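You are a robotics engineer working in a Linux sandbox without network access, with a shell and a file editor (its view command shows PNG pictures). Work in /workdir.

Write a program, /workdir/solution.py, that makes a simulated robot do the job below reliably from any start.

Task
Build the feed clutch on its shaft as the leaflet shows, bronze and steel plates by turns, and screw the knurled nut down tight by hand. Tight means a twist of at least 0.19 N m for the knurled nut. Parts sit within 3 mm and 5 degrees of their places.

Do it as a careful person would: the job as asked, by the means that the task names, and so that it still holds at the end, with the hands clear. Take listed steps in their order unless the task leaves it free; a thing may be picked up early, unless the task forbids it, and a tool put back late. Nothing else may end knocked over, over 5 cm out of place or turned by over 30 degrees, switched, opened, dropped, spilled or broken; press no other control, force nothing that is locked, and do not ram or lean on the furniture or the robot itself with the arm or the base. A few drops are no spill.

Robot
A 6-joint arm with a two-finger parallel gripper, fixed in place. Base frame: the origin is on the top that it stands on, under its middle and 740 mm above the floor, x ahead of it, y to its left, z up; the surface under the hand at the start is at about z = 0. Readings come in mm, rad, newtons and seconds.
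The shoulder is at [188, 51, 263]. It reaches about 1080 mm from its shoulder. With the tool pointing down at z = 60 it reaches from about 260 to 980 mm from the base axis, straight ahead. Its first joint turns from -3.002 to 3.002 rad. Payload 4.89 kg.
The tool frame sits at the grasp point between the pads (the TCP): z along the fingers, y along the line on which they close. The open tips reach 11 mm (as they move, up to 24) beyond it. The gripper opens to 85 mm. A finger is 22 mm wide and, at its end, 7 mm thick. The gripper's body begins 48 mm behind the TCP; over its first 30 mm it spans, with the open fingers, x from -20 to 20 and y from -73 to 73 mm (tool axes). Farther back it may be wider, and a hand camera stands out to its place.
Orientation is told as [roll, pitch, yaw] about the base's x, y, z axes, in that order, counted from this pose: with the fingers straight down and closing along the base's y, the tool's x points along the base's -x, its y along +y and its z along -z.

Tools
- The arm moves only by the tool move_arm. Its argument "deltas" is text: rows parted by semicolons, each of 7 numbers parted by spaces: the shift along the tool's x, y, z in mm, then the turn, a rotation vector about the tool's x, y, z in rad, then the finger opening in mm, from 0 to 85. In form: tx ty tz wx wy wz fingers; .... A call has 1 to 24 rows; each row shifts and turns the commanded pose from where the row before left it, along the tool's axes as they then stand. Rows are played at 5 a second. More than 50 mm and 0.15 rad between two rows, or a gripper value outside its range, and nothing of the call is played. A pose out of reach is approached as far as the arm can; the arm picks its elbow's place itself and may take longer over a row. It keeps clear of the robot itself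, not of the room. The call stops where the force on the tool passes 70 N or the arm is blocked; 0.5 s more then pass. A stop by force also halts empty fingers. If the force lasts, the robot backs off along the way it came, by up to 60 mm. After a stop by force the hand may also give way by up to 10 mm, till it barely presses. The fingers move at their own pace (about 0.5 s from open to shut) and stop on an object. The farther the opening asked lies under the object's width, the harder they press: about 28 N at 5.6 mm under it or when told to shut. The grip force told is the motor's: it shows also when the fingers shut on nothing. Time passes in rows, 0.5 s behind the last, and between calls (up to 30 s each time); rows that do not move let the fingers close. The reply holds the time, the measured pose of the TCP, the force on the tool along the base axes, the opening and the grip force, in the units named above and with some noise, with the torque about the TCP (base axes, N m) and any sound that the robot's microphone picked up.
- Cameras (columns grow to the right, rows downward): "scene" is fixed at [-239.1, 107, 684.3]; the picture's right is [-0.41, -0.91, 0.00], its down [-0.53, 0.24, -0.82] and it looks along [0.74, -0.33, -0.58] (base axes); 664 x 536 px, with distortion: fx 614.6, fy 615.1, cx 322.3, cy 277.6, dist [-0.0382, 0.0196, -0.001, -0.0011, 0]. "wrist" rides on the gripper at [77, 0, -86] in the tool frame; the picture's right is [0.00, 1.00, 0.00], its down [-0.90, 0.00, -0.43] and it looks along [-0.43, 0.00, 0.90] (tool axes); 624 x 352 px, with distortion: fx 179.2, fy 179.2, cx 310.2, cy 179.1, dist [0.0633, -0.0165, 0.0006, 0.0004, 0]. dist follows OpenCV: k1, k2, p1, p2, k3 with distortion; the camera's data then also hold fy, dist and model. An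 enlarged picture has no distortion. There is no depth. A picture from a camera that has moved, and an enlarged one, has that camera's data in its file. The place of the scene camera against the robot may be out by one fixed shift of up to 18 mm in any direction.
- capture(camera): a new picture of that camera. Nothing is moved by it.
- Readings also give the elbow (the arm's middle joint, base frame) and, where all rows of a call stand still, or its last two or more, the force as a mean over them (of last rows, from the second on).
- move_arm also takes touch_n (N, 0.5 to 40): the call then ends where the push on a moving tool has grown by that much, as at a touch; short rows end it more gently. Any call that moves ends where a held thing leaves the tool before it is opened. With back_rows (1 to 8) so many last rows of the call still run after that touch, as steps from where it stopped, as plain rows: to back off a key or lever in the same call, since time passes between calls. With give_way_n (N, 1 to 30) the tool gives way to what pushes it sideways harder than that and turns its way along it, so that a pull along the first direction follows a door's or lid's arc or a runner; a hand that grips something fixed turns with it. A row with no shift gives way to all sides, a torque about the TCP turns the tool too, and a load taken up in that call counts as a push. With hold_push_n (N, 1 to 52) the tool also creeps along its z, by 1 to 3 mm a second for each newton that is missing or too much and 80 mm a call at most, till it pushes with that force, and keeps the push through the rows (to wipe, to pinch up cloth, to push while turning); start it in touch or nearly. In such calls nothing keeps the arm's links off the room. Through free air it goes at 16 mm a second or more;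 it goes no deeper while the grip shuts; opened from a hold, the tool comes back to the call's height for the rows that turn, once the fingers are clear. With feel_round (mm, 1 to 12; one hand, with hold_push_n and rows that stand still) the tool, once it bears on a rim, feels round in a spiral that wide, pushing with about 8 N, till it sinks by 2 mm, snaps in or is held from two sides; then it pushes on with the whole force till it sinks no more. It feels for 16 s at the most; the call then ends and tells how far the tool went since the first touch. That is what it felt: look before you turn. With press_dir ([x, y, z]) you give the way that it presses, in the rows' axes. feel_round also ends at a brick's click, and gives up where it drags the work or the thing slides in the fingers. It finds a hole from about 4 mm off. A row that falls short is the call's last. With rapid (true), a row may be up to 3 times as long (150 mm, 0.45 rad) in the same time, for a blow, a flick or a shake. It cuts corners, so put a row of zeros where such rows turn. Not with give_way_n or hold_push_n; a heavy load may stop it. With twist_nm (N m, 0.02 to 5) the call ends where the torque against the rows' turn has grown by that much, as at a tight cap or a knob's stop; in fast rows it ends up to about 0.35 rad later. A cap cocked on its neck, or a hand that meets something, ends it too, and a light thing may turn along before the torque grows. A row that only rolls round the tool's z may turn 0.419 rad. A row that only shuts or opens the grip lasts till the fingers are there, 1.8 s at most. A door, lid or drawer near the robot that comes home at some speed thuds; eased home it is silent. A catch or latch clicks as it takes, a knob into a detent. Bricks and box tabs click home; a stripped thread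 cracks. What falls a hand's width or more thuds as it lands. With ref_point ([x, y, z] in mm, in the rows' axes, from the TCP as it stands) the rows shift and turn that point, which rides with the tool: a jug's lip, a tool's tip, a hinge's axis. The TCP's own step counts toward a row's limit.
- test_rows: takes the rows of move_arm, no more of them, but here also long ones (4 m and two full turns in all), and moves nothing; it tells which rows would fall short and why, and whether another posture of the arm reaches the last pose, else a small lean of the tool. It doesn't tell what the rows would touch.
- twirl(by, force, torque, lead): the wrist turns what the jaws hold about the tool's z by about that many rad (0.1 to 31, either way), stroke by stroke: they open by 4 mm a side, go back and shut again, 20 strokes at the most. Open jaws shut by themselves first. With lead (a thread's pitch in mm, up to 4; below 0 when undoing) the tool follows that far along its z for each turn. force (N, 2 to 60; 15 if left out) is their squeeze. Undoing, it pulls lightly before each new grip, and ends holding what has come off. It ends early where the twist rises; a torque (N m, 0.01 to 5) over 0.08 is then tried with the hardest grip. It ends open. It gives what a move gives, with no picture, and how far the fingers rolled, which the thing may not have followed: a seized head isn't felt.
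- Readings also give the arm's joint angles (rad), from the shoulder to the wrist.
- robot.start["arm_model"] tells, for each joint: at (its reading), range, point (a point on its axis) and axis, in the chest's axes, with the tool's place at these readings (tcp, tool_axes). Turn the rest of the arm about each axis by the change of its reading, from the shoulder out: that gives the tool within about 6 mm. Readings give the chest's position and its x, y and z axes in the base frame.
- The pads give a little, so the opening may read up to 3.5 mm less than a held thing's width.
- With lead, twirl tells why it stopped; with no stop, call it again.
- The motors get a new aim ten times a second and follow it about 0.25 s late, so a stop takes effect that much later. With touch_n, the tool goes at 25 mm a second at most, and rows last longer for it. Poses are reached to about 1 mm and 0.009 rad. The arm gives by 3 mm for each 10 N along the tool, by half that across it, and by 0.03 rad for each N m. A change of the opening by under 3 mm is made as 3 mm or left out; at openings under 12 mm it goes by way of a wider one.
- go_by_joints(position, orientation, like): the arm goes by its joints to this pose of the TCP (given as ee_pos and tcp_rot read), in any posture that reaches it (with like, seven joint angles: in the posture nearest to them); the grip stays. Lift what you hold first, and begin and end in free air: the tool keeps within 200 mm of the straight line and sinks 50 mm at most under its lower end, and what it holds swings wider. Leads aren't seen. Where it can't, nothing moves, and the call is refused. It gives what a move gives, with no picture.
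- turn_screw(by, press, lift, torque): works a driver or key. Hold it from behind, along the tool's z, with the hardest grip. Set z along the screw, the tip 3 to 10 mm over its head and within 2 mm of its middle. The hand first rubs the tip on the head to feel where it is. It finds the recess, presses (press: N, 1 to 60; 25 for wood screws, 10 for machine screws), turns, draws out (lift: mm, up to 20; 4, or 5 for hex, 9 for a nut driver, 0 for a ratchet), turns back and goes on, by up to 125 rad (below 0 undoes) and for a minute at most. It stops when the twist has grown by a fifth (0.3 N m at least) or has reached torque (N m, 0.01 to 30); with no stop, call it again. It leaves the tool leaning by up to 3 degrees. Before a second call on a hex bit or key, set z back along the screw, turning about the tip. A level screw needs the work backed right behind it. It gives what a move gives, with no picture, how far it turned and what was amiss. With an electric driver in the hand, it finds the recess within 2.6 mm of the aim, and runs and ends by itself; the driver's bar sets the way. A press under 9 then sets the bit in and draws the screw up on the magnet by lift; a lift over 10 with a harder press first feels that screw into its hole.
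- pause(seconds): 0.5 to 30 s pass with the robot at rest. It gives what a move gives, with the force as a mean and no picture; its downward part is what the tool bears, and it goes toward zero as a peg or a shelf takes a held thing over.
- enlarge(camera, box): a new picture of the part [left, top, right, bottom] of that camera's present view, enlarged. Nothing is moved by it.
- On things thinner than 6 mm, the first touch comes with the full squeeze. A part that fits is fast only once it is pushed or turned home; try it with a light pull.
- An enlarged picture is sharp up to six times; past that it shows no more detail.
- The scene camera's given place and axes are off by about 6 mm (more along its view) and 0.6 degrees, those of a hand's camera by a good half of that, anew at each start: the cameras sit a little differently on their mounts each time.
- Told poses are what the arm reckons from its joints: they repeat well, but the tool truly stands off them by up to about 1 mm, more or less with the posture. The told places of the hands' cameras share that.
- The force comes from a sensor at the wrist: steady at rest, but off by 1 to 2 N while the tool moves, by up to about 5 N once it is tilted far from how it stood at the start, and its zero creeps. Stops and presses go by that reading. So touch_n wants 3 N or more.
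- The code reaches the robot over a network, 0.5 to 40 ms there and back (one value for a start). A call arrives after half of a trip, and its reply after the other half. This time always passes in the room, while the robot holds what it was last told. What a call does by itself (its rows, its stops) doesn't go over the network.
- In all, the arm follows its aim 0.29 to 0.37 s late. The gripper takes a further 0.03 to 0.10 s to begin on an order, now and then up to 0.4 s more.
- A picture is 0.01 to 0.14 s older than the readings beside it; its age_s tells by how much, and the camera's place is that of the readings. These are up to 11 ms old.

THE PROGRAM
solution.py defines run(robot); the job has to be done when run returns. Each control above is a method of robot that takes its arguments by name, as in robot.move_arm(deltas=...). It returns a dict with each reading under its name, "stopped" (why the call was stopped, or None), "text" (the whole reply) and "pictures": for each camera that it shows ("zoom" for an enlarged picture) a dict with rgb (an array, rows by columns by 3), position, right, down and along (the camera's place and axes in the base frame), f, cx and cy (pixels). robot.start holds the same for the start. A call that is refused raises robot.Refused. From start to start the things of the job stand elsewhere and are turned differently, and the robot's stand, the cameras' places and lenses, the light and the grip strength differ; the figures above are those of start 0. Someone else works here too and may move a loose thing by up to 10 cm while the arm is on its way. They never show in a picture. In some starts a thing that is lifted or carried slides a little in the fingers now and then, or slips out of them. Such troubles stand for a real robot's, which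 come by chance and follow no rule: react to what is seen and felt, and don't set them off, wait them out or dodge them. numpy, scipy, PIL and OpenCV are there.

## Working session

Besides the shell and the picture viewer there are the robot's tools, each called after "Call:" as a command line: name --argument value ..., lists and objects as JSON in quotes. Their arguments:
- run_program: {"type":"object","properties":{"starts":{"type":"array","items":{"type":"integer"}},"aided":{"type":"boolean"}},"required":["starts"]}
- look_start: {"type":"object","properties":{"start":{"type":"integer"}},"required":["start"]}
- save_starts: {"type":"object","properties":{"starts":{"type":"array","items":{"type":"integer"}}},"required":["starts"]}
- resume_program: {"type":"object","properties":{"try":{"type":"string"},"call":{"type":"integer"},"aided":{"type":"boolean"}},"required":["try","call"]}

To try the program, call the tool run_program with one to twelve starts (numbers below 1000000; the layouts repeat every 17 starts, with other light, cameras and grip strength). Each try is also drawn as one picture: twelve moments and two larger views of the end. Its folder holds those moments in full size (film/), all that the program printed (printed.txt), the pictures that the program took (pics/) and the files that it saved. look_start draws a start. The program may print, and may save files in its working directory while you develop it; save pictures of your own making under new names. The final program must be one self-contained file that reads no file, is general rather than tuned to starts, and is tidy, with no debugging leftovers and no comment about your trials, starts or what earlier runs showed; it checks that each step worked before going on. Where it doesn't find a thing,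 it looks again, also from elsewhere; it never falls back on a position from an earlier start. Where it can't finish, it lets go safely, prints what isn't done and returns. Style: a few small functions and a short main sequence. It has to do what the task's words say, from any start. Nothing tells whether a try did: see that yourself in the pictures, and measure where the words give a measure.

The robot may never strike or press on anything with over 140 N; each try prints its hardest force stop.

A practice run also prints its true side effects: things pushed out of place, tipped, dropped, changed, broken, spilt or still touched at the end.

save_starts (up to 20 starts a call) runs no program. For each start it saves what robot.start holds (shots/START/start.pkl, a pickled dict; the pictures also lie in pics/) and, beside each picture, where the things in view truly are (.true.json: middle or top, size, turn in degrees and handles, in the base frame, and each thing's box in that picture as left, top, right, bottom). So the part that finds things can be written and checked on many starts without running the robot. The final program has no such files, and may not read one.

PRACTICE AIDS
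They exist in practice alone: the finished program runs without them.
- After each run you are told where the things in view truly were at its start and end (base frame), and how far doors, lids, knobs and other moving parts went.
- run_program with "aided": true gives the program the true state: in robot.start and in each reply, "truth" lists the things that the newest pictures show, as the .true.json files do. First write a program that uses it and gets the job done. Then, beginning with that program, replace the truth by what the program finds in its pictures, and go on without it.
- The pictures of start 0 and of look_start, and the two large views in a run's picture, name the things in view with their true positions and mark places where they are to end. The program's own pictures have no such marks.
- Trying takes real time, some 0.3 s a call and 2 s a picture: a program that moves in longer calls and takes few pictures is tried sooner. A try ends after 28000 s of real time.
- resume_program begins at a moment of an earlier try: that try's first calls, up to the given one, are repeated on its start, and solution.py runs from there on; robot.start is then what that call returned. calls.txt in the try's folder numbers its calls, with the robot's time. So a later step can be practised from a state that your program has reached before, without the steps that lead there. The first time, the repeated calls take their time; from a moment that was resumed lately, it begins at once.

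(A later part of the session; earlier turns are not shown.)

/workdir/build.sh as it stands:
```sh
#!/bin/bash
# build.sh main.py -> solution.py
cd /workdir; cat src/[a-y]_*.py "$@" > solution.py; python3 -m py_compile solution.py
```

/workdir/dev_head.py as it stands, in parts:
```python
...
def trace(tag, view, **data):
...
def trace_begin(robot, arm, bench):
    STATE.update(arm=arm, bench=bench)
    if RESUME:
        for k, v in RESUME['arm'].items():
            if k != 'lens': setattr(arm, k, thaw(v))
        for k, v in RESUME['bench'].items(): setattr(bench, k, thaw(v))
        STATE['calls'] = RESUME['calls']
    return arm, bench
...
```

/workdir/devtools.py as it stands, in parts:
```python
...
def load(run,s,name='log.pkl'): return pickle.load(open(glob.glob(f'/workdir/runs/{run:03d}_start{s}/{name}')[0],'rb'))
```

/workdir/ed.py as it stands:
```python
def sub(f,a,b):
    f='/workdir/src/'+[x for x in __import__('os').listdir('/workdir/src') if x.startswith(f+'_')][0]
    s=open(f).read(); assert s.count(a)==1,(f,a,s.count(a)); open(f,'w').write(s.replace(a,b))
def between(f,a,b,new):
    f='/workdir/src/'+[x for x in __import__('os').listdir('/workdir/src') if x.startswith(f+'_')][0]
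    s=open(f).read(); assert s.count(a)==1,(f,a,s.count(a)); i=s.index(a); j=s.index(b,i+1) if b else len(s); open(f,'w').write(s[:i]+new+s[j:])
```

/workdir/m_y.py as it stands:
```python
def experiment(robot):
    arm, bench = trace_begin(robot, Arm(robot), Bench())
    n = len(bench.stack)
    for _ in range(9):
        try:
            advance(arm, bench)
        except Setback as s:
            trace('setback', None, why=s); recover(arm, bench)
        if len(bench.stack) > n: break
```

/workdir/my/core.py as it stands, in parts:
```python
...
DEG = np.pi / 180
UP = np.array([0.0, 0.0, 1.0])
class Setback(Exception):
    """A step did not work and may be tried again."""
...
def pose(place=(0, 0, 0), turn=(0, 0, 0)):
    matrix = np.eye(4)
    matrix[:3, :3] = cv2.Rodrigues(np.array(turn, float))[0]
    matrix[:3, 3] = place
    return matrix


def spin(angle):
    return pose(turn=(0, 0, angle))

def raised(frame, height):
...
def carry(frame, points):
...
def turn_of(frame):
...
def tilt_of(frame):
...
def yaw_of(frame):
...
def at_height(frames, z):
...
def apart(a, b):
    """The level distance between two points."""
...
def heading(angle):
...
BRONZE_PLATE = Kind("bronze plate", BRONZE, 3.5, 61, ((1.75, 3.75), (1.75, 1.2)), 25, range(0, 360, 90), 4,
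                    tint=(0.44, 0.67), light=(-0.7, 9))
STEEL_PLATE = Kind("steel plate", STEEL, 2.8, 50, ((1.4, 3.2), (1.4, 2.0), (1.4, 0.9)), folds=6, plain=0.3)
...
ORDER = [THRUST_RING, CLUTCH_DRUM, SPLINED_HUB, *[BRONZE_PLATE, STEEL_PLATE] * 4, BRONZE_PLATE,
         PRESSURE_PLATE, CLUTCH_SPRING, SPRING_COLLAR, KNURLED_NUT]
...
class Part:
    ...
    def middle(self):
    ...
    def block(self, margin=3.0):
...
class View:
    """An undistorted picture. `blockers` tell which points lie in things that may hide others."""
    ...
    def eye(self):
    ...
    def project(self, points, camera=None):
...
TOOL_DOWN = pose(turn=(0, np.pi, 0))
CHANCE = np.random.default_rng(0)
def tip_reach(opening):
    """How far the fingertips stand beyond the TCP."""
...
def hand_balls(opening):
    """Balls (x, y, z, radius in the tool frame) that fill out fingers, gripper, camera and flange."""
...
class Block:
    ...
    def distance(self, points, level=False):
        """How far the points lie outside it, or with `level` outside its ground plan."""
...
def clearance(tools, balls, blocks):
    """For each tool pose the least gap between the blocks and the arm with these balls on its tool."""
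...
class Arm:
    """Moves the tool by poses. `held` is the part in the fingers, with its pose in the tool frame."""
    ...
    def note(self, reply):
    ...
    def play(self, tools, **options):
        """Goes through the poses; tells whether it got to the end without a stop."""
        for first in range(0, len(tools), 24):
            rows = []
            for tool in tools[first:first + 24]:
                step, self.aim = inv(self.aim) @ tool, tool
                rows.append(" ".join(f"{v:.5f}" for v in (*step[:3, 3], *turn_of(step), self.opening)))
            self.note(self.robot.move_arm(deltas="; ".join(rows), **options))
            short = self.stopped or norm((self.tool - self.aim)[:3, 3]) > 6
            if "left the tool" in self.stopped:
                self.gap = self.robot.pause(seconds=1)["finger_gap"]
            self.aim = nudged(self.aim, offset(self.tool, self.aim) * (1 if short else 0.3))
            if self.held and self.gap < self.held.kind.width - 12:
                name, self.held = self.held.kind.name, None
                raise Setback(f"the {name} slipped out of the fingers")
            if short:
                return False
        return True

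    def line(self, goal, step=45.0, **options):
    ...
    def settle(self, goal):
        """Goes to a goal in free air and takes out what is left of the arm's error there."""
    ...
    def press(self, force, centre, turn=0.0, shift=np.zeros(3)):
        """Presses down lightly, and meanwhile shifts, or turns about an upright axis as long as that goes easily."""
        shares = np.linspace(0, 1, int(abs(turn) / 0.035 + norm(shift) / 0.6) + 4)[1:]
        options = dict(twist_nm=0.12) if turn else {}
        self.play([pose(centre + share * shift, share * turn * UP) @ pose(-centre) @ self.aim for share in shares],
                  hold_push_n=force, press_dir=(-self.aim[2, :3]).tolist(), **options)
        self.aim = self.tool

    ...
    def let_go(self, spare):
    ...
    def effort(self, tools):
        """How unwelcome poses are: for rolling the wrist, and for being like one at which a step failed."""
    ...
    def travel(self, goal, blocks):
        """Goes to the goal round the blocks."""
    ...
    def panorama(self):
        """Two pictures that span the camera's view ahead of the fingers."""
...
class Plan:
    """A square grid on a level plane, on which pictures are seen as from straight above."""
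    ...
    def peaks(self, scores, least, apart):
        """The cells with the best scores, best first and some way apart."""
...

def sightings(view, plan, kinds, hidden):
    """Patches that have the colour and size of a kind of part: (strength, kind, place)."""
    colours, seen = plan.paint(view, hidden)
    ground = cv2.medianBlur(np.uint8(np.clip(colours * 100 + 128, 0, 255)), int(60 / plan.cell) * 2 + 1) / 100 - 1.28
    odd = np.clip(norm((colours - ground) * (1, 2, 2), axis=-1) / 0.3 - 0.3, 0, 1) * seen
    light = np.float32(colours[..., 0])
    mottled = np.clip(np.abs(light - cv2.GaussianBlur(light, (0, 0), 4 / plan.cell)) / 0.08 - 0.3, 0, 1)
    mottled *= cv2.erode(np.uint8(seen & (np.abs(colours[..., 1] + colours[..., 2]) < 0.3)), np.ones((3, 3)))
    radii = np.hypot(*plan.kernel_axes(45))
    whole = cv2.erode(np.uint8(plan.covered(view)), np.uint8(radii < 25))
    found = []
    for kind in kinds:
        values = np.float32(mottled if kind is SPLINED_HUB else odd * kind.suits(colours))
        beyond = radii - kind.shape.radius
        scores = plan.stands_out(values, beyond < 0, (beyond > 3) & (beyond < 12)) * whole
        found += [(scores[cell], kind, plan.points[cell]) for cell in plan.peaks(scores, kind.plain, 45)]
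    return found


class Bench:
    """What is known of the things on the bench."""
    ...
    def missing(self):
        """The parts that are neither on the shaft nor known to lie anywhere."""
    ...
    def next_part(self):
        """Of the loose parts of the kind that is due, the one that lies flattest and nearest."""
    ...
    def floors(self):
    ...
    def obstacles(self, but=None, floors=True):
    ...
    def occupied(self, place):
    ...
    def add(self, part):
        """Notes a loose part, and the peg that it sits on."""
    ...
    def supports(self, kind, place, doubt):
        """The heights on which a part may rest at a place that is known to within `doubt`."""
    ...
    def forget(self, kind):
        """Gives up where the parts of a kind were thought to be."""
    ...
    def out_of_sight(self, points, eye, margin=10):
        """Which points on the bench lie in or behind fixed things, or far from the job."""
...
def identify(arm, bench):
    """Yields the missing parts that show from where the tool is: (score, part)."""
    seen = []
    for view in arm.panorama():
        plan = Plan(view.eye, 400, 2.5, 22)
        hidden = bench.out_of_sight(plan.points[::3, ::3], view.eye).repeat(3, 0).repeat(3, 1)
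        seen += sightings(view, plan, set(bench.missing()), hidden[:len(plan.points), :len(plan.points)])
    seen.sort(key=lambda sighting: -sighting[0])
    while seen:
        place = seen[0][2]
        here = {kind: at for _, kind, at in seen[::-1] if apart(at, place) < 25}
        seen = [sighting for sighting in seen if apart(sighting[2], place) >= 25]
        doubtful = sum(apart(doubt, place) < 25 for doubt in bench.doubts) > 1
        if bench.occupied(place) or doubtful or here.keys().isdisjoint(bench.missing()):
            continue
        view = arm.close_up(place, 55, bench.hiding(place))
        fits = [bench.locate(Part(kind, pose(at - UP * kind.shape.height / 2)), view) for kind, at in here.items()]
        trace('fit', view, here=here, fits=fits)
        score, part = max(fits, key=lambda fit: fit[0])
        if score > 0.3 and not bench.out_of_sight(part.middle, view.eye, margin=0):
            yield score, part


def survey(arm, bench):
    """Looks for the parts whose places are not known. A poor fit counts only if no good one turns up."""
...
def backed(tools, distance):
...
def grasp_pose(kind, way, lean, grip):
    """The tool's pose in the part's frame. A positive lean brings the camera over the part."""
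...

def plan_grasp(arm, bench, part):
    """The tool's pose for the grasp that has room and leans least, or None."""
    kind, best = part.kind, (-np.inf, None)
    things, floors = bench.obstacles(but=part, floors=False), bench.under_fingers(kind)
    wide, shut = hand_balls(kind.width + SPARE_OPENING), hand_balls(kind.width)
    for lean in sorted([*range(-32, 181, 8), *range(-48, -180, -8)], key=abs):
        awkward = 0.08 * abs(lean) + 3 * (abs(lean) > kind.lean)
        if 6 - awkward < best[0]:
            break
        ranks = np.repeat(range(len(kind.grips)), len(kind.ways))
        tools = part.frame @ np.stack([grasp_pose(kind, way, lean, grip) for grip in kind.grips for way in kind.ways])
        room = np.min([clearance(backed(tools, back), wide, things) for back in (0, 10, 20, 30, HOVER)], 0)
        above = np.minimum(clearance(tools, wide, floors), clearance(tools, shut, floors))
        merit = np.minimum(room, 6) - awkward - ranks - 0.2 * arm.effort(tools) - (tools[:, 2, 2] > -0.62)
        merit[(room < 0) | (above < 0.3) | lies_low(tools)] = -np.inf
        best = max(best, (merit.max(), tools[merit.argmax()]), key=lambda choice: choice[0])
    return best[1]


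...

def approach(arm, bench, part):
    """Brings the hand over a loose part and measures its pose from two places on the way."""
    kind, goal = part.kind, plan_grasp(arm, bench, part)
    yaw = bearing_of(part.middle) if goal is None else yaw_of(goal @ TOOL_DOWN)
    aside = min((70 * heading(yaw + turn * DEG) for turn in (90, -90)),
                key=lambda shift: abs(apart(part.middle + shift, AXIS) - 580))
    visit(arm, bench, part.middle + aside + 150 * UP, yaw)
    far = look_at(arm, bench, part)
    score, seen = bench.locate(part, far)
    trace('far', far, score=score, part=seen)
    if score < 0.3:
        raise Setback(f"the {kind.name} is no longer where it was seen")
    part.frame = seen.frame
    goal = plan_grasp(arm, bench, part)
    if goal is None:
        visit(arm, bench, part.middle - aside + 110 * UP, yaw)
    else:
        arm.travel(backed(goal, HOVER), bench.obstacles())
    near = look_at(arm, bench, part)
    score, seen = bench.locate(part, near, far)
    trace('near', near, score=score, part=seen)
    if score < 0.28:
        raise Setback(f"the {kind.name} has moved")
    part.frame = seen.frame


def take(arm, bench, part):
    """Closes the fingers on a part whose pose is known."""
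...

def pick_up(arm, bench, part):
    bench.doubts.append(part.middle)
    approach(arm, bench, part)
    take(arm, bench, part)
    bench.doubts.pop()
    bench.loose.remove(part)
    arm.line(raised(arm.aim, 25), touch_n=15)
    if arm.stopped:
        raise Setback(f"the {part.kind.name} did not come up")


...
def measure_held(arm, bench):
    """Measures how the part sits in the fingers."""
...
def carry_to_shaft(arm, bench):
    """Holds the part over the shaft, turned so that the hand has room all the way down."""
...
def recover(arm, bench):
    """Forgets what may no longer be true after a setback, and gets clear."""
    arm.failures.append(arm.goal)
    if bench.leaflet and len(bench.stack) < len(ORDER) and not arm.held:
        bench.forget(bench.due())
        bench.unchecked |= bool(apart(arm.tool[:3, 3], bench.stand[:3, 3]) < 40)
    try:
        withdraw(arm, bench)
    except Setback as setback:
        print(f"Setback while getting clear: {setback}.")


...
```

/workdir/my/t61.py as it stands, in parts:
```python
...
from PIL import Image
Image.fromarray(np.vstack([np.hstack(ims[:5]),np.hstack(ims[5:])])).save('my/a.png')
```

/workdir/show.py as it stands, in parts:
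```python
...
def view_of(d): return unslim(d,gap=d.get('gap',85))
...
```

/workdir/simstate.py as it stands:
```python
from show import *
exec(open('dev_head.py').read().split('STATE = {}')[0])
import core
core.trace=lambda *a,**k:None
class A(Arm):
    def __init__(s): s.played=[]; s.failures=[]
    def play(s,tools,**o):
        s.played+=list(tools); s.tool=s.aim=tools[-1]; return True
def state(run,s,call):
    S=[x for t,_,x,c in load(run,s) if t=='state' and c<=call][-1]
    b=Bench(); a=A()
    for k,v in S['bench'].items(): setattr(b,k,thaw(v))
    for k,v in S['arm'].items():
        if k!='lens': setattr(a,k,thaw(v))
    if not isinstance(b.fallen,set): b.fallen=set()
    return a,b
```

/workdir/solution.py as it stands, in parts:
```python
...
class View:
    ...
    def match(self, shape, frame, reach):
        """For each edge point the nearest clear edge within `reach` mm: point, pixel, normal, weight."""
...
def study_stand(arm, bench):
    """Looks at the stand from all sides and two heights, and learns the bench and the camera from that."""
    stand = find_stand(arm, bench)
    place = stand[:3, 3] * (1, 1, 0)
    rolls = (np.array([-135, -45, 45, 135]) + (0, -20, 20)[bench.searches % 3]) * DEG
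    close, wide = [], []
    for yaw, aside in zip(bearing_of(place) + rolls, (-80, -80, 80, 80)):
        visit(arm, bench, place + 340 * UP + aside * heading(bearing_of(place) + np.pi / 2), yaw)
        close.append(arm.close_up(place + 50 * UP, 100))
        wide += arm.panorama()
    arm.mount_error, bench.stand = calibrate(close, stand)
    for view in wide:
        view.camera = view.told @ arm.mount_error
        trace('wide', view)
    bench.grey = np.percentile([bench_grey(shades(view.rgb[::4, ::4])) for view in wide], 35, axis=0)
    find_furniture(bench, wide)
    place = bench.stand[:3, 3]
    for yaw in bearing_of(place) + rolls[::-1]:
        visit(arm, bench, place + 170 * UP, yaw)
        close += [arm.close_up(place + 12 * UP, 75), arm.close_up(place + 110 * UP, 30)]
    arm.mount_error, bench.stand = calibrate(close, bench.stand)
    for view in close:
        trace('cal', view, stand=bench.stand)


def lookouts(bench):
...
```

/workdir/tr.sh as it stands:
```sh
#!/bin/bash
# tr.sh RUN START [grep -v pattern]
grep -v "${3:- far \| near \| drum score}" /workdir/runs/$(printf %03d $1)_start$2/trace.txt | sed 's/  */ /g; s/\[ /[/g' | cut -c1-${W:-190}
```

```bash
cd /workdir && python3 - <<'EOF'
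from ed import *
sub('d','''            rows = []
            for tool in tools[first:first + 24]:
                step, self.aim = inv(self.aim) @ tool, tool
                rows.append(" ".join(f"{v:.5f}" for v in (*step[:3, 3], *turn_of(step), self.opening)))
            self.note(self.robot.move_arm(deltas="; ".join(rows), **options))
''','''            aims = [self.aim, *tools[first:first + 24]]
            steps = [inv(a) @ b for a, b in zip(aims, aims[1:])]
            rows = [" ".join(f"{v:.5f}" for v in (*step[:3, 3], *turn_of(step), self.opening)) for step in steps]
            self.note(self.robot.move_arm(deltas="; ".join(rows), **options))
            self.aim = aims[-1]
''')
sub('j','''    except Setback as setback:
        print(f"Setback while''','''    except (Setback, arm.robot.Refused) as setback:
        print(f"Setback while''')
sub('j','''        except Setback as setback:
            print(f"Setback: ''','''        except (Setback, robot.Refused) as setback:
            print(f"Setback: ''')
EOF
./build.sh dev_head.py
cat > my/t62.py <<'EOF'
import sys; sys.path.insert(0,'.')
from simstate import *
from multiprocessing import Pool
import pickle
def job(s):
    rng=np.random.default_rng(s); out=[]
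    L=load(40,s)
    calls=[c for t,d,x,c in L if t=='far' and x['part'][0] in('bronze plate','steel plate','thrust ring','spring collar')]
    for n in range(60):
        c=calls[rng.integers(len(calls))]
        a,b=state(40,s,c-1); part=b.next_part()
        if part is None: continue
        u=rng.uniform(); p=part.middle*(1-u)+b.stand[:3,3]*u+rng.normal(0,35,3); p[2]=0
        k=part.kind; f=pose(p,(0,0,rng.uniform(0,6.3)))
        gaps=[fl.distance(carry(f,k.shape.rims),level=True).min() for fl in b.floors()]
        cen=[fl.distance(p,level=True) for fl in b.floors()]
        if min(cen[:2])<0: f=at_height(f,14); where='board'
        elif min(gaps)>0: where='table'
        else: continue
        part.frame=f
        if min(bl.distance(carry(f,k.shape.rims)).min()+bl.margin for bl in b.obstacles(but=part,floors=False))<0: continue
        out.append((s,c,k.name,where,plan_grasp(a,b,part) is not None,f))
    return out
with Pool(2) as p: R=sum(p.map(job,(34,35,36,37,39,41,43,45,46)),[])
pickle.dump(R,open('my/drops.pkl','wb'))
C=Counter((r[2],r[3],r[4]) for r in R)
for k in sorted(C): print(k,C[k])
for r in R:
    if not r[4]: print(r[:4],r[5][:3,3].round())
EOF
timeout 560 python3 my/t62.py | head -60
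```

```text
('bronze plate', 'board', False) 1
('bronze plate', 'board', True) 39
('bronze plate', 'table', False) 3
('bronze plate', 'table', True) 7
('spring collar', 'board', True) 8
('spring collar', 'table', True) 8
('steel plate', 'board', False) 1
('steel plate', 'board', True) 22
('steel plate', 'table', False) 1
('steel plate', 'table', True) 26
('thrust ring', 'board', False) 1
('thrust ring', 'board', True) 17
('thrust ring', 'table', False) 1
('thrust ring', 'table', True) 5
(35, 70, 'thrust ring', 'board') [ 898. -461.   14.]
(35, 266, 'steel plate', 'board') [ 251. -190.   14.]
(36, 159, 'bronze plate', 'board') [ 757. -229.   14.]
(37, 125, 'bronze plate', 'table') [ 636. -248.    0.]
(37, 179, 'steel plate', 'table') [ 537. -246.    0.]
(37, 71, 'thrust ring', 'table') [ 696. -361.    0.]
(45, 253, 'bronze plate', 'table') [ 615. -288.    0.]
(45, 253, 'bronze plate', 'table') [ 613. -263.    0.]
```

```bash
cd /workdir && python3 - <<'EOF'
from ed import *
sub('d','''int(abs(turn) / 0.035 + norm(shift) / 0.6) + 4)[1:]''','''int(abs(turn) / 0.035 + min(norm(shift) / 0.6, 20)) + 4)[1:]''')
sub('h','''def pick_up(arm, bench, part):
    bench.doubts.append(part.middle)
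    approach(arm, bench, part)
''','''def slides(bench, part):
    """Level shifts along which nothing is in the part's way, the short ones first."""
    rims, blocks = carry(part.frame, part.kind.shape.rims[::4]) + 2 * UP, bench.obstacles(but=part)
    for length, way in product((25, 50, 80, 120), CHANCE.permutation(range(0, 360, 20))):
        track = np.linspace(0, length, 12)[:, None] * heading(way * DEG)
        gaps = np.min([block.distance(rims + track[:, None]).min(1) for block in blocks], 0)
        same_floor = set(bench.supports(part.kind, part.middle + track[-1], 15)) <= set(bench.supports(part.kind, part.middle, 15))
        if gaps.min() > min(gaps[0], 1) - 1 and same_floor:
            yield track


def plan_drag(arm, bench, part):
    """The pose of the shut hand on the part, and a shift after which the part can be gripped."""
    kind, blocks = part.kind, bench.obstacles(but=part)
    top = at_height(pose(part.middle), carry(part.frame, kind.shape.rims)[:, 2].max() + 4)
    leans, ways = np.array(list(product((0, 15, -15, 30, -30, 45, -45), range(0, 360, 30)))).T
    tools = np.stack([backed(raised(top, abs(lean) / 6) @ spin(way * DEG) @ pose(turn=(0, lean * DEG, 0)) @ TOOL_DOWN, tip_reach(0))
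                      for lean, way in zip(leans, ways)])
    for track in slides(bench, part):
        room = np.min([clearance(pose(shift) @ tools, hand_balls(0), blocks) for shift in (30 * UP, *track[::2], track[-1])], 0)
        merit = np.where(room > 3, np.minimum(room, 10) - 0.2 * np.abs(leans) - 0.2 * arm.effort(tools), -np.inf)
        moved = Bench.copy_with(bench, part, track[-1])
    raise Setback(f"there is no room to take hold of the {kind.name}")


def pick_up(arm, bench, part):
    bench.doubts.append(part.middle)
    approach(arm, bench, part)
''')
between('h','''def slides(''','''def pick_up(''','''def tracks(bench, part):
    """Ways along which the part can slide on its floor without meeting anything, the short ones first."""
    rims, blocks = carry(part.frame, part.kind.shape.rims[::4]) + 2 * UP, bench.obstacles(but=part)
    floors = set(bench.supports(part.kind, part.middle, 15))
    for length, way in product((25, 50, 80, 120), CHANCE.permutation(range(0, 360, 20))):
        track = np.linspace(0, length, 9)[:, None] * heading(way * DEG)
        gaps = np.min([block.distance(rims + track[:, None]).min(1) for block in blocks], 0)
        if gaps.min() > min(gaps[0], 1) - 1 and floors.issuperset(bench.supports(part.kind, part.middle + track[-1], 15)):
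            yield track


def plan_drag(arm, bench, part):
    """The shut hand's pose just over the part, and a shift after which there is room to grip the part."""
    blocks, top = bench.obstacles(but=part), carry(part.frame, part.kind.shape.rims)[:, 2].max()
    leans, yaws = np.array(list(product((0, 15, -15, 30, -30, 45, -45), range(0, 360, 30)))).T * DEG
    tips = [pose((*part.middle[:2], top + 3 + 9 * abs(lean)), yaw * UP) @ pose(turn=(0, lean, 0)) for lean, yaw in zip(leans, yaws)]
    tools = backed(np.stack(tips) @ TOOL_DOWN, tip_reach(0))
    for track in tracks(bench, part):
        room = np.min([clearance(pose(shift) @ tools, hand_balls(0), blocks) for shift in (30 * UP, *track)], 0)
        merit = np.where(room > 3, np.minimum(room, 10) - 12 * np.abs(leans) - 0.2 * arm.effort(tools), -np.inf)
        if room.max() > 3 and all(plan_grasp(arm, bench, part, share * track[-1]) is not None for share in (0.8, 1)):
            return tools[merit.argmax()], track[-1]
    raise Setback(f"there is no room to take hold of the {part.kind.name}")


def drag_clear(arm, bench, part):
    """Slides a part that lies too close to something into the open, with the fingertips on its top."""
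    tool, shift = plan_drag(arm, bench, part)
    arm.opening = 0.0
    arm.travel(raised(tool, 30), bench.obstacles())
    arm.line(raised(tool, -14), step=3, touch_n=4)
    trace('drag', None, down=(arm.tool - tool)[2, 3], shift=shift, lean=tilt_of(tool @ TOOL_DOWN) / DEG)
    arm.press(5, part.middle, shift=shift)
    arm.line(raised(arm.aim, 40))
    part.frame = pose(shift) @ part.frame
    bench.fallen.add(part.kind)


''')
sub('h','''    approach(arm, bench, part)
    take(arm, bench, part)
''','''    approach(arm, bench, part)
    if plan_grasp(arm, bench, part) is None:
        return drag_clear(arm, bench, part)
    take(arm, bench, part)
''')
sub('h','''def plan_grasp(arm, bench, part):''','''def plan_grasp(arm, bench, part, shift=np.zeros(3)):''')
sub('h','''        tools = part.frame @ np.stack([grasp_pose(kind, way, lean, grip) for grip in kind.grips for way in kind.ways])
''','''        grasps = np.stack([grasp_pose(kind, way, lean, grip) for grip in kind.grips for way in kind.ways])
        tools = pose(shift) @ part.frame @ grasps
''')
EOF
./build.sh dev_head.py
cat > my/t63.py <<'EOF'
import sys; sys.path.insert(0,'.')
from simstate import *
import pickle,time
R=[r for r in pickle.load(open('my/drops.pkl','rb')) if not r[4]]+[(40,102,'clutch drum','table',False,None)]
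for s,c,k,w,_,f in R:
    a,b=state(40,s,c-1); part=b.next_part()
    if f is not None: part.frame=f
    t=time.time()
    try:
        tool,shift=plan_drag(a,b,part); r='lean %.0f shift %s'%(tilt_of(tool@TOOL_DOWN)/DEG,shift.round())
    except Setback as e: r='none; tracks %d'%len(list(tracks(b,part)))
    print(s,c,k,w,part.middle.round(),'yaw %.0f'%(yaw_of(part.frame)/DEG),r,'%.0fs'%(time.time()-t))
EOF
timeout 560 python3 my/t63.py
```

```text
35 70 thrust ring board [ 898. -461.   16.] yaw 50 lean 15 shift [38. 32.  0.] 27s
35 266 steel plate board [ 251. -190.   15.] yaw 69 lean 15 shift [ 19. -16.   0.] 4s
36 159 bronze plate board [ 757. -229.   16.] yaw 81 lean 0 shift [  9. -49.   0.] 3s
37 125 bronze plate table [ 636. -248.    2.] yaw 167 lean 0 shift [-12.  22.   0.] 1s
37 179 steel plate table [ 537. -246.    1.] yaw 142 lean 0 shift [23. -9.  0.] 0s
37 71 thrust ring table [ 696. -361.    2.] yaw 10 none; tracks 26 4s
45 253 bronze plate table [ 615. -288.    2.] yaw -134 lean 0 shift [ 13. -22.   0.] 0s
45 253 bronze plate table [ 613. -263.    2.] yaw 162 lean 0 shift [  4. -25.   0.] 1s
40 102 clutch drum table [ 815. -621.   24.] yaw 25 lean 45 shift [ 4. 25.  0.] 5s
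```

```bash
cd /workdir && sed -i 's/range(9)/range(12)/' m_y.py && python3 resume.py 40 99 40 m_y.py
```

```text
runs/040_start40 call 98 stack 1 held None
```

Call:
resume_program --try "040_start40" --call 98

```text
start 40: the program ran to its end; ended at 181 s after 26 calls; force stops 0; side effects: none; picture: runs/041_start40/film.png
truly, at the start (base frame, mm): thrust ring middle [930.0, -312.0, 26.0], turned -160.0 degrees; clutch drum middle [839.0, -530.0, 24.0], turned 23.0 degrees; splined hub middle [990.0, -279.0, 29.0], turned 24.0 degrees; lugged bronze plate middle [868.0, -143.0, 26.0], turned -176.0 degrees; splined steel plate middle [398.0, -205.0, 26.0], turned -159.0 degrees; lugged bronze plate middle [781.0, -175.0, 26.0], turned -168.0 degrees; splined steel plate middle [306.0, -212.0, 26.0], turned -125.0 degrees; lugged bronze plate middle [695.0, -207.0, 26.0], turned -160.0 degrees; splined steel plate middle [215.0, -219.0, 26.0], turned -91.0 degrees; lugged bronze plate middle [899.0, -228.0, 26.0], turned -152.0 degrees; splined steel plate middle [405.0, -295.0, 26.0], turned -57.0 degrees; lugged bronze plate middle [813.0, -259.0, 26.0], turned -144.0 degrees; pressure plate middle [285.0, -296.0, 21.0], turned -26.0 degrees; clutch spring middle [524.0, -406.0, 12.0], turned -122.0 degrees; spring collar middle [411.0, -385.0, 27.0], turned -176.0 degrees; knurled nut middle [265.0, -446.0, 14.0], turned -144.0 degrees
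truly, at the end (base frame, mm): clutch drum middle [570.0, -325.0, 62.0], turned 0.0 degrees; splined hub middle [990.0, -279.0, 29.0], turned 24.0 degrees; lugged bronze plate middle [868.0, -143.0, 26.0], turned -176.0 degrees; splined steel plate middle [398.0, -205.0, 26.0], turned -159.0 degrees; lugged bronze plate middle [781.0, -175.0, 26.0], turned -168.0 degrees; splined steel plate middle [306.0, -212.0, 26.0], turned -125.0 degrees; lugged bronze plate middle [695.0, -207.0, 26.0], turned -160.0 degrees; splined steel plate middle [215.0, -219.0, 26.0], turned -91.0 degrees; lugged bronze plate middle [899.0, -228.0, 26.0], turned -152.0 degrees; splined steel plate middle [405.0, -295.0, 26.0], turned -57.0 degrees; lugged bronze plate middle [813.0, -259.0, 26.0], turned -144.0 degrees; pressure plate middle [285.0, -296.0, 21.0], turned -26.0 degrees; clutch spring middle [524.0, -406.0, 12.0], turned -122.0 degrees; spring collar middle [411.0, -385.0, 27.0], turned -176.0 degrees; knurled nut middle [265.0, -446.0, 14.0], turned -144.0 degrees; leaflet middle [535.0, -551.0, 133.0], turned 180.0 degrees
```

```bash
cd /workdir; W=150 ./tr.sh 41 40 zzz; cat > m_x.py <<'EOF'
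def experiment(robot):
    arm, bench = trace_begin(robot, Arm(robot), Bench())
    n = len(bench.stack)
    for place, yaw in SPOTS:
        kind = arm.held.kind
        frame = pose(place, (0, 0, yaw * DEG))
        tools = np.stack([raised(frame, 32) @ spin(2*np.pi*i/(kind.folds or 12)) @ inv(arm.held.frame) for i in range(kind.folds or 12)])
        room = clearance(tools, hand_balls(75), bench.obstacles())
        goal = tools[np.argmax(np.minimum(room, 3) * 5 - arm.effort(tools))]
        arm.travel(goal, bench.obstacles()); arm.settle(goal)
        arm.line(raised(goal, -31), step=3, touch_n=5); arm.line(raised(arm.aim, 1))
        arm.let_go(6); arm.line(raised(arm.aim, 60))
        bench.forget(kind)
        for _ in range(10):
            try:
                if not bench.next_part(): survey(arm, bench)
                part = min((p for p in bench.loose if p.kind is kind), key=lambda p: apart(p.middle, frame[:3, 3]))
                pick_up(arm, bench, part)
                if arm.held: break
            except Setback as s:
                trace('setback', None, why=s); recover(arm, bench)
        trace('done', None, held=bool(arm.held))
        if not arm.held: break
        carry_to_shaft(arm, bench); measure_held(arm, bench)
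EOF
echo 'SPOTS=[((757,-229,14),81),((625,-225,0),30)]' > my/spots.py; ./tr.sh 40 36 zzz | grep "gripped" | sed -n 4,6p
```

```text
100 far score=0.55 part=clutch drum [814.3 -620.6 0. ] yaw 25.4 tilt 0.0
102 near score=0.55 part=clutch drum [814.5 -620.9 0. ] yaw 25.5 tilt 0.0
104 drag down=-13.57 shift=[12.5 21.65 0. ] lean=45.00
109 far score=0.50 part=clutch drum [822.3 -602.5 0. ] yaw 23.3 tilt 0.0
111 near score=0.49 part=clutch drum [823.2 -601.9 0. ] yaw 23.2 tilt 0.0
114 gripped gap=61.60 off=[-0.18 0.91 -0.22] lean=40.00
117 held score=0.62 part=clutch drum [569.4 -325.6 145.7] yaw -0.2 tilt 0.1 expected=[569.2 -325.7 145.9]
120 lowered short=0.09 at=[-0.35 -0.5 38.57]
124 seated score=0.54 part=clutch drum [569.4 -325.4 37.6] yaw -0.1 tilt 0.1 off=[-0.18 -0.07 -0.37]
cpu 37
129 gripped gap=60.90 off=[0.44 0.24 0.35] lean=0.00
148 gripped gap=50.10 off=[0.09 0.5 -0.1 ] lean=0.00
164 gripped gap=60.90 off=[0.23 -0.07 -0.15] lean=0.00
```

```bash
cd /workdir && cat > my/t64.py <<'EOF'
import sys; sys.path.insert(0,'.')
from simstate import *
rng=np.random.default_rng(1)
for call,k in ((166,BRONZE_PLATE),(150,STEEL_PLATE)):
    a,b=state(40,36,call); print(a.held.kind.name)
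    n=0
    for i in range(3000):
        p=b.stand[:3,3]+np.r_[rng.uniform(-130,130,2),0]; f=pose(p,(0,0,rng.uniform(0,1.57)))
        if min(fl.distance(carry(f,k.shape.rims),level=True).min() for fl in b.floors())<2 or min(fl.distance(p,level=True) for fl in b.floors())<0: continue
        if min(fl.distance(p,level=True) for fl in b.floors())>36: continue
        if plan_grasp(a,b,Part(k,f)) is None:
            print(p.round(),round(yaw_of(f)/DEG)); n+=1
            if n>3: break
EOF
timeout 300 python3 my/t64.py
```

```text
bronze plate
[ 473. -397.    0.] 51
[ 541. -249.    0.] 54
[ 452. -395.    0.] 50
[ 529. -210.    0.] 51
steel plate
[ 527. -247.    0.] 69
[ 535. -254.    0.] 89
[ 571. -256.    0.] 17
[ 531. -253.    0.] 60
```

```bash
cd /workdir && echo 'SPOTS=[((757,-229,14),81),((541,-249,0),54),((473,-397,0),51)]' > my/spots.py; python3 resume.py 40 166 36 m_x.py my/spots.py
```

```text
runs/040_start36 call 165 stack 5 held bronze plate
```

Call:
resume_program --try "040_start36" --call 165

```text
start 36: the program ran to its end; ended at 451 s after 181 calls; force stops 0; side effects: none; picture: runs/042_start36/film.png
truly, at the start (base frame, mm): thrust ring middle [939.0, -321.0, 26.0], turned -159.0 degrees; clutch drum middle [948.0, -397.0, 24.0], turned 99.0 degrees; splined hub middle [706.0, -353.0, 35.0], turned 66.0 degrees; lugged bronze plate middle [875.0, -153.0, 26.0], turned -175.0 degrees; splined steel plate middle [444.0, -150.0, 26.0], turned -160.0 degrees; lugged bronze plate middle [789.0, -185.0, 26.0], turned -167.0 degrees; splined steel plate middle [353.0, -154.0, 26.0], turned -126.0 degrees; lugged bronze plate middle [703.0, -218.0, 26.0], turned -159.0 degrees; splined steel plate middle [261.0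, -158.0, 26.0], turned -92.0 degrees; lugged bronze plate middle [907.0, -237.0, 26.0], turned -151.0 degrees; splined steel plate middle [448.0, -240.0, 26.0], turned -58.0 degrees; lugged bronze plate middle [821.0, -270.0, 26.0], turned -143.0 degrees; pressure plate middle [333.0, -243.0, 21.0], turned -47.0 degrees; clutch spring middle [235.0, -320.0, 26.0], turned 93.0 degrees; spring collar middle [452.0, -330.0, 27.0], turned -177.0 degrees; knurled nut middle [306.0, -528.0, 7.0], turned 126.0 degrees
truly, at the end (base frame, mm): clutch drum middle [570.0, -325.0, 62.0], turned 90.0 degrees; splined hub middle [570.0, -325.0, 69.0], turned 0.0 degrees; lugged bronze plate middle [875.0, -153.0, 26.0], turned -175.0 degrees; splined steel plate middle [444.0, -150.0, 26.0], turned -160.0 degrees; lugged bronze plate middle [569.0, -443.0, 2.0], turned 111.0 degrees; splined steel plate middle [353.0, -154.0, 26.0], turned -126.0 degrees; lugged bronze plate middle [570.0, -325.0, 54.0], turned 180.0 degrees; splined steel plate middle [261.0, -158.0, 26.0], turned -92.0 degrees; lugged bronze plate middle [907.0, -237.0, 26.0], turned -151.0 degrees; splined steel plate middle [570.0, -325.0, 57.0], turned -60.0 degrees; lugged bronze plate middle [541.0, -249.0, 2.0], turned -126.0 degrees; pressure plate middle [333.0, -243.0, 21.0], turned -47.0 degrees; clutch spring middle [235.0, -320.0, 26.0], turned 93.0 degrees; spring collar middle [452.0, -330.0, 27.0], turned -177.0 degrees; knurled nut middle [306.0, -528.0, 7.0], turned 126.0 degrees; leaflet middle [626.0, -571.0, 133.0], turned 180.0 degrees
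Traceback (most recent call last):
  File "solution.py", line 1810, in run
    experiment(robot)
    ~~~~~~~~~~^^^^^^^
  File "solution.py", line 1839, in experiment
    carry_to_shaft(arm, bench); measure_held(arm, bench)
    ~~~~~~~~~~~~~~^^^^^^^^^^^^
  File "solution.py", line 1419, in carry_to_shaft
    arm.travel(high[merit.argmax()], bench.obstacles())
    ~~~~~~~~~~^^^^^^^^^^^^^^^^^^^^^^^^^^^^^^^^^^^^^^^^^
  File "solution.py", line 748, in travel
    if not self.play(tools):
           ~~~~~~~~~^^^^^^^
  File "solution.py", line 677, in play
    raise Setback(f"the {name} slipped out of the fingers")
<run_path>.Setback: the bronze plate slipped out of the fingers
```

```bash
cd /workdir; W=170 ./tr.sh 42 36 zzz | head -50
```

```text
190 survey missing=[]
192 far score=0.84 part=bronze plate [756.6 -227.1 20.5] yaw 81.1 tilt 13.2
194 near score=0.80 part=bronze plate [757.2 -228. 20.4] yaw 81.2 tilt 13.0
196 drag down=-13.11 shift=[-4.34 -24.62 0. ] lean=0.00
200 far score=0.82 part=bronze plate [752.8 -245. 24. ] yaw 79.4 tilt 0.0
202 near score=0.82 part=bronze plate [755.7 -248.5 14. ] yaw 79.4 tilt 0.0
204 drag down=-6.05 shift=[-12.5 -21.65 0. ] lean=0.00
208 far score=0.80 part=bronze plate [745.4 -261. 24. ] yaw 77.5 tilt 0.0
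210 near score=0.80 part=bronze plate [747.8 -264.8 14. ] yaw 77.5 tilt 0.0
215 gripped gap=60.90 off=[-0.07 -0.41 -0.2 ] lean=0.00
216 done held=True
218 held score=0.88 part=bronze plate [570.2 -324.5 146.8] yaw 88.3 tilt 0.1 expected=[569.6 -324.2 146.9]
266 survey missing=['bronze plate']
268 far score=0.82 part=bronze plate [788.4 -185. 24. ] yaw 12.6 tilt 0.0
270 near score=0.82 part=bronze plate [788.3 -185.8 24. ] yaw 12.6 tilt 0.0
273 gripped gap=60.90 off=[-0.47 -0.37 -0.65] lean=0.00
274 done held=True
276 held score=0.86 part=bronze plate [570.2 -325.6 146.3] yaw -1.2 tilt 0.3 expected=[569.7 -325.5 147. ]
326 survey missing=['bronze plate']
328 far score=0.80 part=bronze plate [470.4 -398.8 0. ] yaw 51.4 tilt 0.0
330 near score=0.80 part=bronze plate [470.2 -400. 0. ] yaw 51.4 tilt 0.0
332 drag down=-5.95 shift=[19.15 -16.07 0. ] lean=0.00
336 far score=0.82 part=bronze plate [487. -411.7 0. ] yaw 49.0 tilt 0.0
338 near score=0.83 part=bronze plate [486.5 -411.9 0. ] yaw 49.0 tilt 0.0
343 gripped gap=60.90 off=[0.33 -0.37 -0.1 ] lean=0.00
344 done held=True
345 ! move_arm t=450 F=[0.7, 0.3, 0.3] gap=0.0 heard: thud | stopped in row 12: the held thing left the tool; the commanded pose is now the measured one
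cpu 47
```

```bash
cd /workdir && cat > my/t65.py <<'EOF'
import sys; sys.path.insert(0,'.')
from simstate import *
L=load(42,36)
for tag,d,x,call in L:
    if tag=='fit' and 219<call<326:
        sc,(n,f)=max(x['fits'],key=lambda f:f[0])
        print(call,{k:v.round()[:2].tolist() for k,v in x['here'].items()},round(sc,2),f[:3,3].round())
EOF
python3 my/t65.py; sed -n 222,232p runs/042_start36/calls.txt | tr '\n' ';'; ls runs/042_start36/pics | sed -n '1,400p' | grep -c png; ls runs/042_start36/pics | grep png | sed -n '20,30p' | tr '\n' ' '
```

```text
237 {'bronze plate': [877.0, -154.0]} 0.76 [ 875. -153.   24.]
238 {'bronze plate': [792.0, -186.0]} 0.75 [ 789. -185.   24.]
242 {'bronze plate': [907.0, -236.0]} 0.75 [ 907. -237.   24.]
297 {'bronze plate': [878.0, -151.0]} 0.76 [ 875. -153.   24.]
301 {'bronze plate': [907.0, -237.0]} 0.75 [ 907. -237.   24.]
311 {'bronze plate': [464.0, -386.0]} 0.74 [ 469. -399.    0.]
222 320.9 s move_arm;223 322.0 s move_arm;224 323.1 s move_arm;225 324.8 s move_arm;226 324.8 s enlarge;227 324.8 s enlarge;228 327.4 s move_arm;229 327.5 s enlarge;230 327.5 s enlarge;231 329.4 s move_arm;232 329.4 s enlarge;86
243_zoom.png 252_zoom.png 260_zoom.png 261_zoom.png 264_zoom.png 265_zoom.png 267_zoom.png 268_zoom.png 270_zoom.png 271_zoom.png 272_zoom.png 
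```

```bash
cd /workdir && cat > my/t66.py <<'EOF'
import sys; sys.path.insert(0,'.')
from simstate import *
import glob,json
from PIL import Image
a,b=state(40,36,166)
P=np.array([541,-249,2.]); ims=[]
for f in sorted(glob.glob('runs/042_start36/pics/*zoom.png')):
    n=int(f.split('/')[-1][:3])
    j=json.load(open(f[:-4]+'.json')); j['rgb']=np.array(Image.open(f))[...,:3]
    if j['f']>330 or n<60: continue
    v=View(j,a.mount_error); px=v.project(P)
    if not ((px>10)&(px<v.size-10)).all(): continue
    plan = Plan(v.eye, 400, 2.5, 22)
    hidden = b.out_of_sight(plan.points[::3, ::3], v.eye).repeat(3, 0).repeat(3, 1)[:len(plan.points), :len(plan.points)]
    old=BRONZE_PLATE.plain; BRONZE_PLATE.plain=0.1
    S=[(round(float(s),2),p.round()[:2].tolist()) for s,k,p in sightings(v,plan,[BRONZE_PLATE],hidden) if apart(p,P)<40]
    print(n,v.eye.round(),b.out_of_sight(P,v.eye),S)
    x,y=np.int32(px); im=np.pad(j['rgb'],((80,80),(80,80),(0,0)))[y:y+160,x:x+160]; ims.append(cv2.resize(im,None,fx=2,fy=2))
Image.fromarray(np.hstack(ims[:6])).save('my/a.png')
EOF
python3 my/t66.py
```

```text
202 [ 682. -217.  383.] False []
203 [ 682. -217.  383.] False []
211 [ 363. -238.  412.] False []
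212 [ 363. -238.  412.] False []
215 [ 662. -255.  412.] False []
216 [ 662. -255.  412.] False []
260 [ 480. -205.  384.] False [(0.36, [540.0, -248.0])]
261 [ 480. -205.  384.] False [(0.35, [540.0, -248.0])]
267 [ 364. -239.  413.] False [(0.34, [536.0, -249.0])]
268 [ 364. -239.  413.] False [(0.33, [536.0, -249.0])]
270 [ 662. -256.  412.] False [(0.4, [547.0, -249.0])]
271 [ 662. -256.  412.] False [(0.39, [547.0, -249.0])]
285 [ 382. -153.  412.] False [(0.35, [534.0, -245.0])]
296 [ 371. -327.  412.] False [(0.37, [536.0, -255.0])]
324 [ 413. -347.  383.] False [(0.38, [535.0, -255.0])]
330 [ 364. -237.  413.] False [(0.34, [534.0, -247.0])]
331 [ 364. -237.  413.] False [(0.33, [536.0, -250.0])]
333 [ 663. -256.  413.] False [(0.39, [548.0, -249.0])]
334 [ 663. -256.  413.] False [(0.39, [548.0, -249.0])]
347 [ 382. -151.  412.] False [(0.35, [534.0, -246.0])]
359 [ 371. -326.  413.] False [(0.36, [536.0, -254.0])]
```

View /workdir/my/a.png

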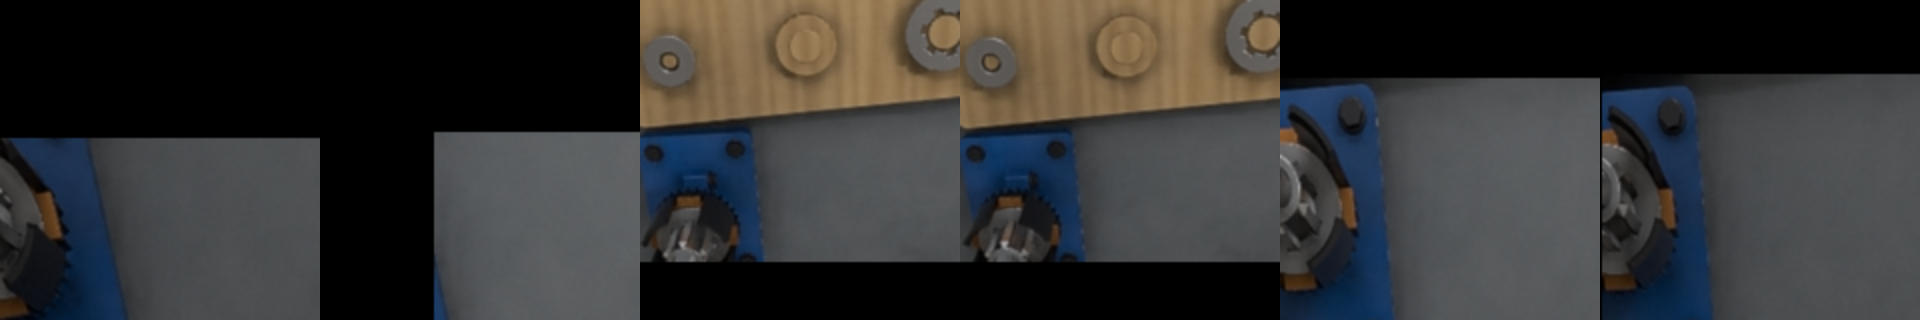

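```bash
cd /workdir && python3 - <<'EOF'
from ed import *
sub('e','''def sightings(view, plan, kinds, hidden):
    """Patches that have the colour and size of a kind of part: (strength, kind, place)."""''','''def sightings(view, plan, kinds, hidden, strictness):
    """Patches that have the colour and size of a kind of part: (strength, kind, place)."""''')
sub('e','''plan.peaks(scores, kind.plain, 45)]''','''plan.peaks(scores, strictness * kind.plain, 45)]''')
sub('g','''    seen = []
    for view in arm.panorama():''','''    seen, strictness = [], max(0.5, 0.75 ** bench.searches)
    for view in arm.panorama():''')
sub('g','''hidden[:len(plan.points), :len(plan.points)])''','''hidden[:len(plan.points), :len(plan.points)], strictness)''')
sub('b','''tint=(0.44, 0.67), light=(-0.7, 9))''','''tint=(0.44, 0.67), light=(-0.7, 9), plain=0.28)''')
EOF
./build.sh dev_head.py; cat > my/t67.py <<'EOF'
import sys; sys.path.insert(0,'.')
from simstate import *
from multiprocessing import Pool
def job(s):
    L=load(40,s); a,b=state(40,s,76); C=Counter()
    kinds=list(dict.fromkeys(ORDER))
    for v in [view_of(d) for t,d,x,c in L if t=='wide']:
        plan = Plan(v.eye, 400, 2.5, 22)
        hidden = b.out_of_sight(plan.points[::3, ::3], v.eye).repeat(3, 0).repeat(3, 1)[:len(plan.points), :len(plan.points)]
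        for sc,k,p in sightings(v,plan,kinds,hidden,0.5):
            if not b.occupied(p):
                for f in (1,0.75,0.56): C[k.name,f]+=sc>f*k.plain
    return C
with Pool(2) as p: C=sum(p.map(job,(34,35,36,37,39,41,43,45)),Counter())
for k in dict.fromkeys(ORDER): print(k.name,[round(C[k.name,f]/64,2) for f in (1,0.75,0.56)])
EOF
python3 my/t67.py
```

```text
thrust ring [np.float64(0.09), np.float64(0.09), np.float64(0.09)]
clutch drum [np.float64(0.08), np.float64(0.12), np.float64(0.16)]
splined hub [np.float64(0.39), np.float64(1.44), np.float64(2.59)]
bronze plate [0.0, 0.0, np.float64(0.05)]
steel plate [np.float64(0.14), np.float64(0.48), np.float64(1.5)]
pressure plate [np.float64(0.05), np.float64(0.22), np.float64(0.42)]
clutch spring [np.float64(0.06), np.float64(0.09), np.float64(0.09)]
spring collar [np.float64(0.08), np.float64(0.23), np.float64(1.05)]
knurled nut [np.float64(0.12), np.float64(0.44), np.float64(1.66)]
```

```bash
cd /workdir && python3 - <<'EOF'
s=open('m_x.py').read()
s=s.replace("pick_up(arm, bench, part)\n                if arm.held: break","pick_up(arm, bench, part)\n                if arm.held:\n                    carry_to_shaft(arm, bench); measure_held(arm, bench); break")
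s=s.replace("        carry_to_shaft(arm, bench); measure_held(arm, bench)\n","")
s=s.replace("if not bench.next_part(): survey(arm, bench)","if kind in bench.missing():\n                    survey(arm, bench)\n                    if kind in bench.missing(): bench.searches += 1; continue")
open('m_x.py','w').write(s)
EOF
cat m_x.py | sed -n 12,30p; echo 'SPOTS=[((535,-254,0),89),((655,-380,0),17),((400,-196,14),30)]' > my/spots.py; python3 resume.py 40 150 36 m_x.py my/spots.py
```

```text
        arm.let_go(6); arm.line(raised(arm.aim, 60))
        bench.forget(kind)
        for _ in range(10):
            try:
                if kind in bench.missing():
                    survey(arm, bench)
                    if kind in bench.missing(): bench.searches += 1; continue
                part = min((p for p in bench.loose if p.kind is kind), key=lambda p: apart(p.middle, frame[:3, 3]))
                pick_up(arm, bench, part)
                if arm.held:
                    carry_to_shaft(arm, bench); measure_held(arm, bench); break
            except Setback as s:
                trace('setback', None, why=s); recover(arm, bench)
        trace('done', None, held=bool(arm.held))
        if not arm.held: break
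runs/040_start36 call 149 stack 4 held steel plate
```

Call:
resume_program --try "040_start36" --call 149

```text
start 36: the program ran to its end; ended at 361 s after 125 calls; force stops 0; side effects: clutch plate is still touched; picture: runs/043_start36/film.png
truly, at the start (base frame, mm): thrust ring middle [939.0, -321.0, 26.0], turned -159.0 degrees; clutch drum middle [948.0, -397.0, 24.0], turned 99.0 degrees; splined hub middle [706.0, -353.0, 35.0], turned 66.0 degrees; lugged bronze plate middle [875.0, -153.0, 26.0], turned -175.0 degrees; splined steel plate middle [444.0, -150.0, 26.0], turned -160.0 degrees; lugged bronze plate middle [789.0, -185.0, 26.0], turned -167.0 degrees; splined steel plate middle [353.0, -154.0, 26.0], turned -126.0 degrees; lugged bronze plate middle [703.0, -218.0, 26.0], turned -159.0 degrees; splined steel plate middle [261.0, -158.0, 26.0], turned -92.0 degrees; lugged bronze plate middle [907.0, -237.0, 26.0], turned -151.0 degrees; splined steel plate middle [448.0, -240.0, 26.0], turned -58.0 degrees; lugged bronze plate middle [821.0, -270.0, 26.0], turned -143.0 degrees; pressure plate middle [333.0, -243.0, 21.0], turned -47.0 degrees; clutch spring middle [235.0, -320.0, 26.0], turned 93.0 degrees; spring collar middle [452.0, -330.0, 27.0], turned -177.0 degrees; knurled nut middle [306.0, -528.0, 7.0], turned 126.0 degrees
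truly, at the end (base frame, mm): clutch drum middle [570.0, -325.0, 62.0], turned 90.0 degrees; splined hub middle [570.0, -325.0, 69.0], turned 0.0 degrees; lugged bronze plate middle [875.0, -153.0, 26.0], turned -175.0 degrees; splined steel plate middle [445.0, -149.0, 26.0], turned -160.0 degrees; lugged bronze plate middle [789.0, -185.0, 26.0], turned -167.0 degrees; splined steel plate middle [353.0, -154.0, 26.0], turned -126.0 degrees; lugged bronze plate middle [570.0, -325.0, 54.0], turned 180.0 degrees; splined steel plate middle [261.0, -158.0, 26.0], turned -92.0 degrees; lugged bronze plate middle [907.0, -237.0, 26.0], turned -151.0 degrees; splined steel plate middle [570.0, -325.0, 147.0], turned -120.0 degrees; lugged bronze plate middle [821.0, -270.0, 26.0], turned -143.0 degrees; pressure plate middle [333.0, -243.0, 21.0], turned -47.0 degrees; clutch spring middle [235.0, -320.0, 26.0], turned 93.0 degrees; spring collar middle [452.0, -330.0, 27.0], turned -177.0 degrees; knurled nut middle [306.0, -528.0, 7.0], turned 126.0 degrees; leaflet middle [626.0, -571.0, 133.0], turned 180.0 degrees
```

```bash
cd /workdir; W=130 ./tr.sh 43 36 " far " | head -50
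```

```text
185 survey missing=[]
189 near score=0.75 part=steel plate [534.8 -254.6 0. ] yaw 28.3 tilt 0.0
191 drag down=-2.55 shift=[19.15 16.07 0. ] lean=0.00
197 near score=0.76 part=steel plate [565.6 -239.3 0. ] yaw 96.8 tilt 0.0
202 gripped gap=50.10 off=[-0.05 0.43 0. ] lean=0.00
205 held score=0.72 part=steel plate [570.8 -325. 145.7] yaw 119.1 tilt 0.2 expected=[569.6 -325.4 146.3]
205 done held=True
233 survey missing=[]
237 near score=0.75 part=steel plate [653.5 -379.8 0. ] yaw 16.4 tilt 0.0
242 gripped gap=50.10 off=[0.69 0.06 -0.1 ] lean=0.00
245 held score=0.75 part=steel plate [569.9 -324.6 145.6] yaw -1.3 tilt 0.4 expected=[569.3 -324.7 145.7]
245 done held=True
262 survey missing=[]
266 near score=0.72 part=steel plate [399. -196.1 14. ] yaw 30.1 tilt 0.0
271 gripped gap=50.10 off=[0.31 0.43 -0.2 ] lean=0.00
274 held score=0.76 part=steel plate [570.1 -324.7 145.7] yaw -0.3 tilt 0.9 expected=[570. -325.3 146.4]
274 done held=True
cpu 49
```

```bash
cd /workdir && cat > final.py <<'EOF'
"""Builds the final solution.py: the sources without their trace calls."""
import glob,re,sys,ast
text=''.join(open(f).read() for f in sorted(glob.glob('src/[a-y]_*.py')))
lines=[l for l in text.split('\n') if not re.match(r'\s*(trace\(|trace_step\(|arm, bench = trace_begin\()',l)]
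text='\n'.join(lines)
text=re.sub(r'\n    for view in close:\n(?=\n)','\n',text)
text=re.sub(r'\n{4,}','\n\n\n',text)
text=re.sub(r'\n+(# -{5,})',r'\n\n\n\1',text)
ast.parse(text); assert 'trace' not in text and 'STATE' not in text
open(sys.argv[1] if len(sys.argv)>1 else 'solution.py','w').write(text)
print(len(text.split('\n')),'lines; longest',max(map(len,text.split('\n'))))
EOF
python3 final.py my/final_try.py; python3 -m pyflakes my/final_try.py 2>&1 | head; awk 'length>120{print FILENAME": "FNR": "length}' my/final_try.py; ./build.sh dev_head.py
```

```text
1712 lines; longest 132
python3.13: No module named pyflakes
my/final_try.py: 903: 123
my/final_try.py: 963: 123
my/final_try.py: 1284: 122
my/final_try.py: 1292: 132
my/final_try.py: 1347: 121
my/final_try.py: 1518: 128
my/final_try.py: 1528: 125
my/final_try.py: 1573: 126
```

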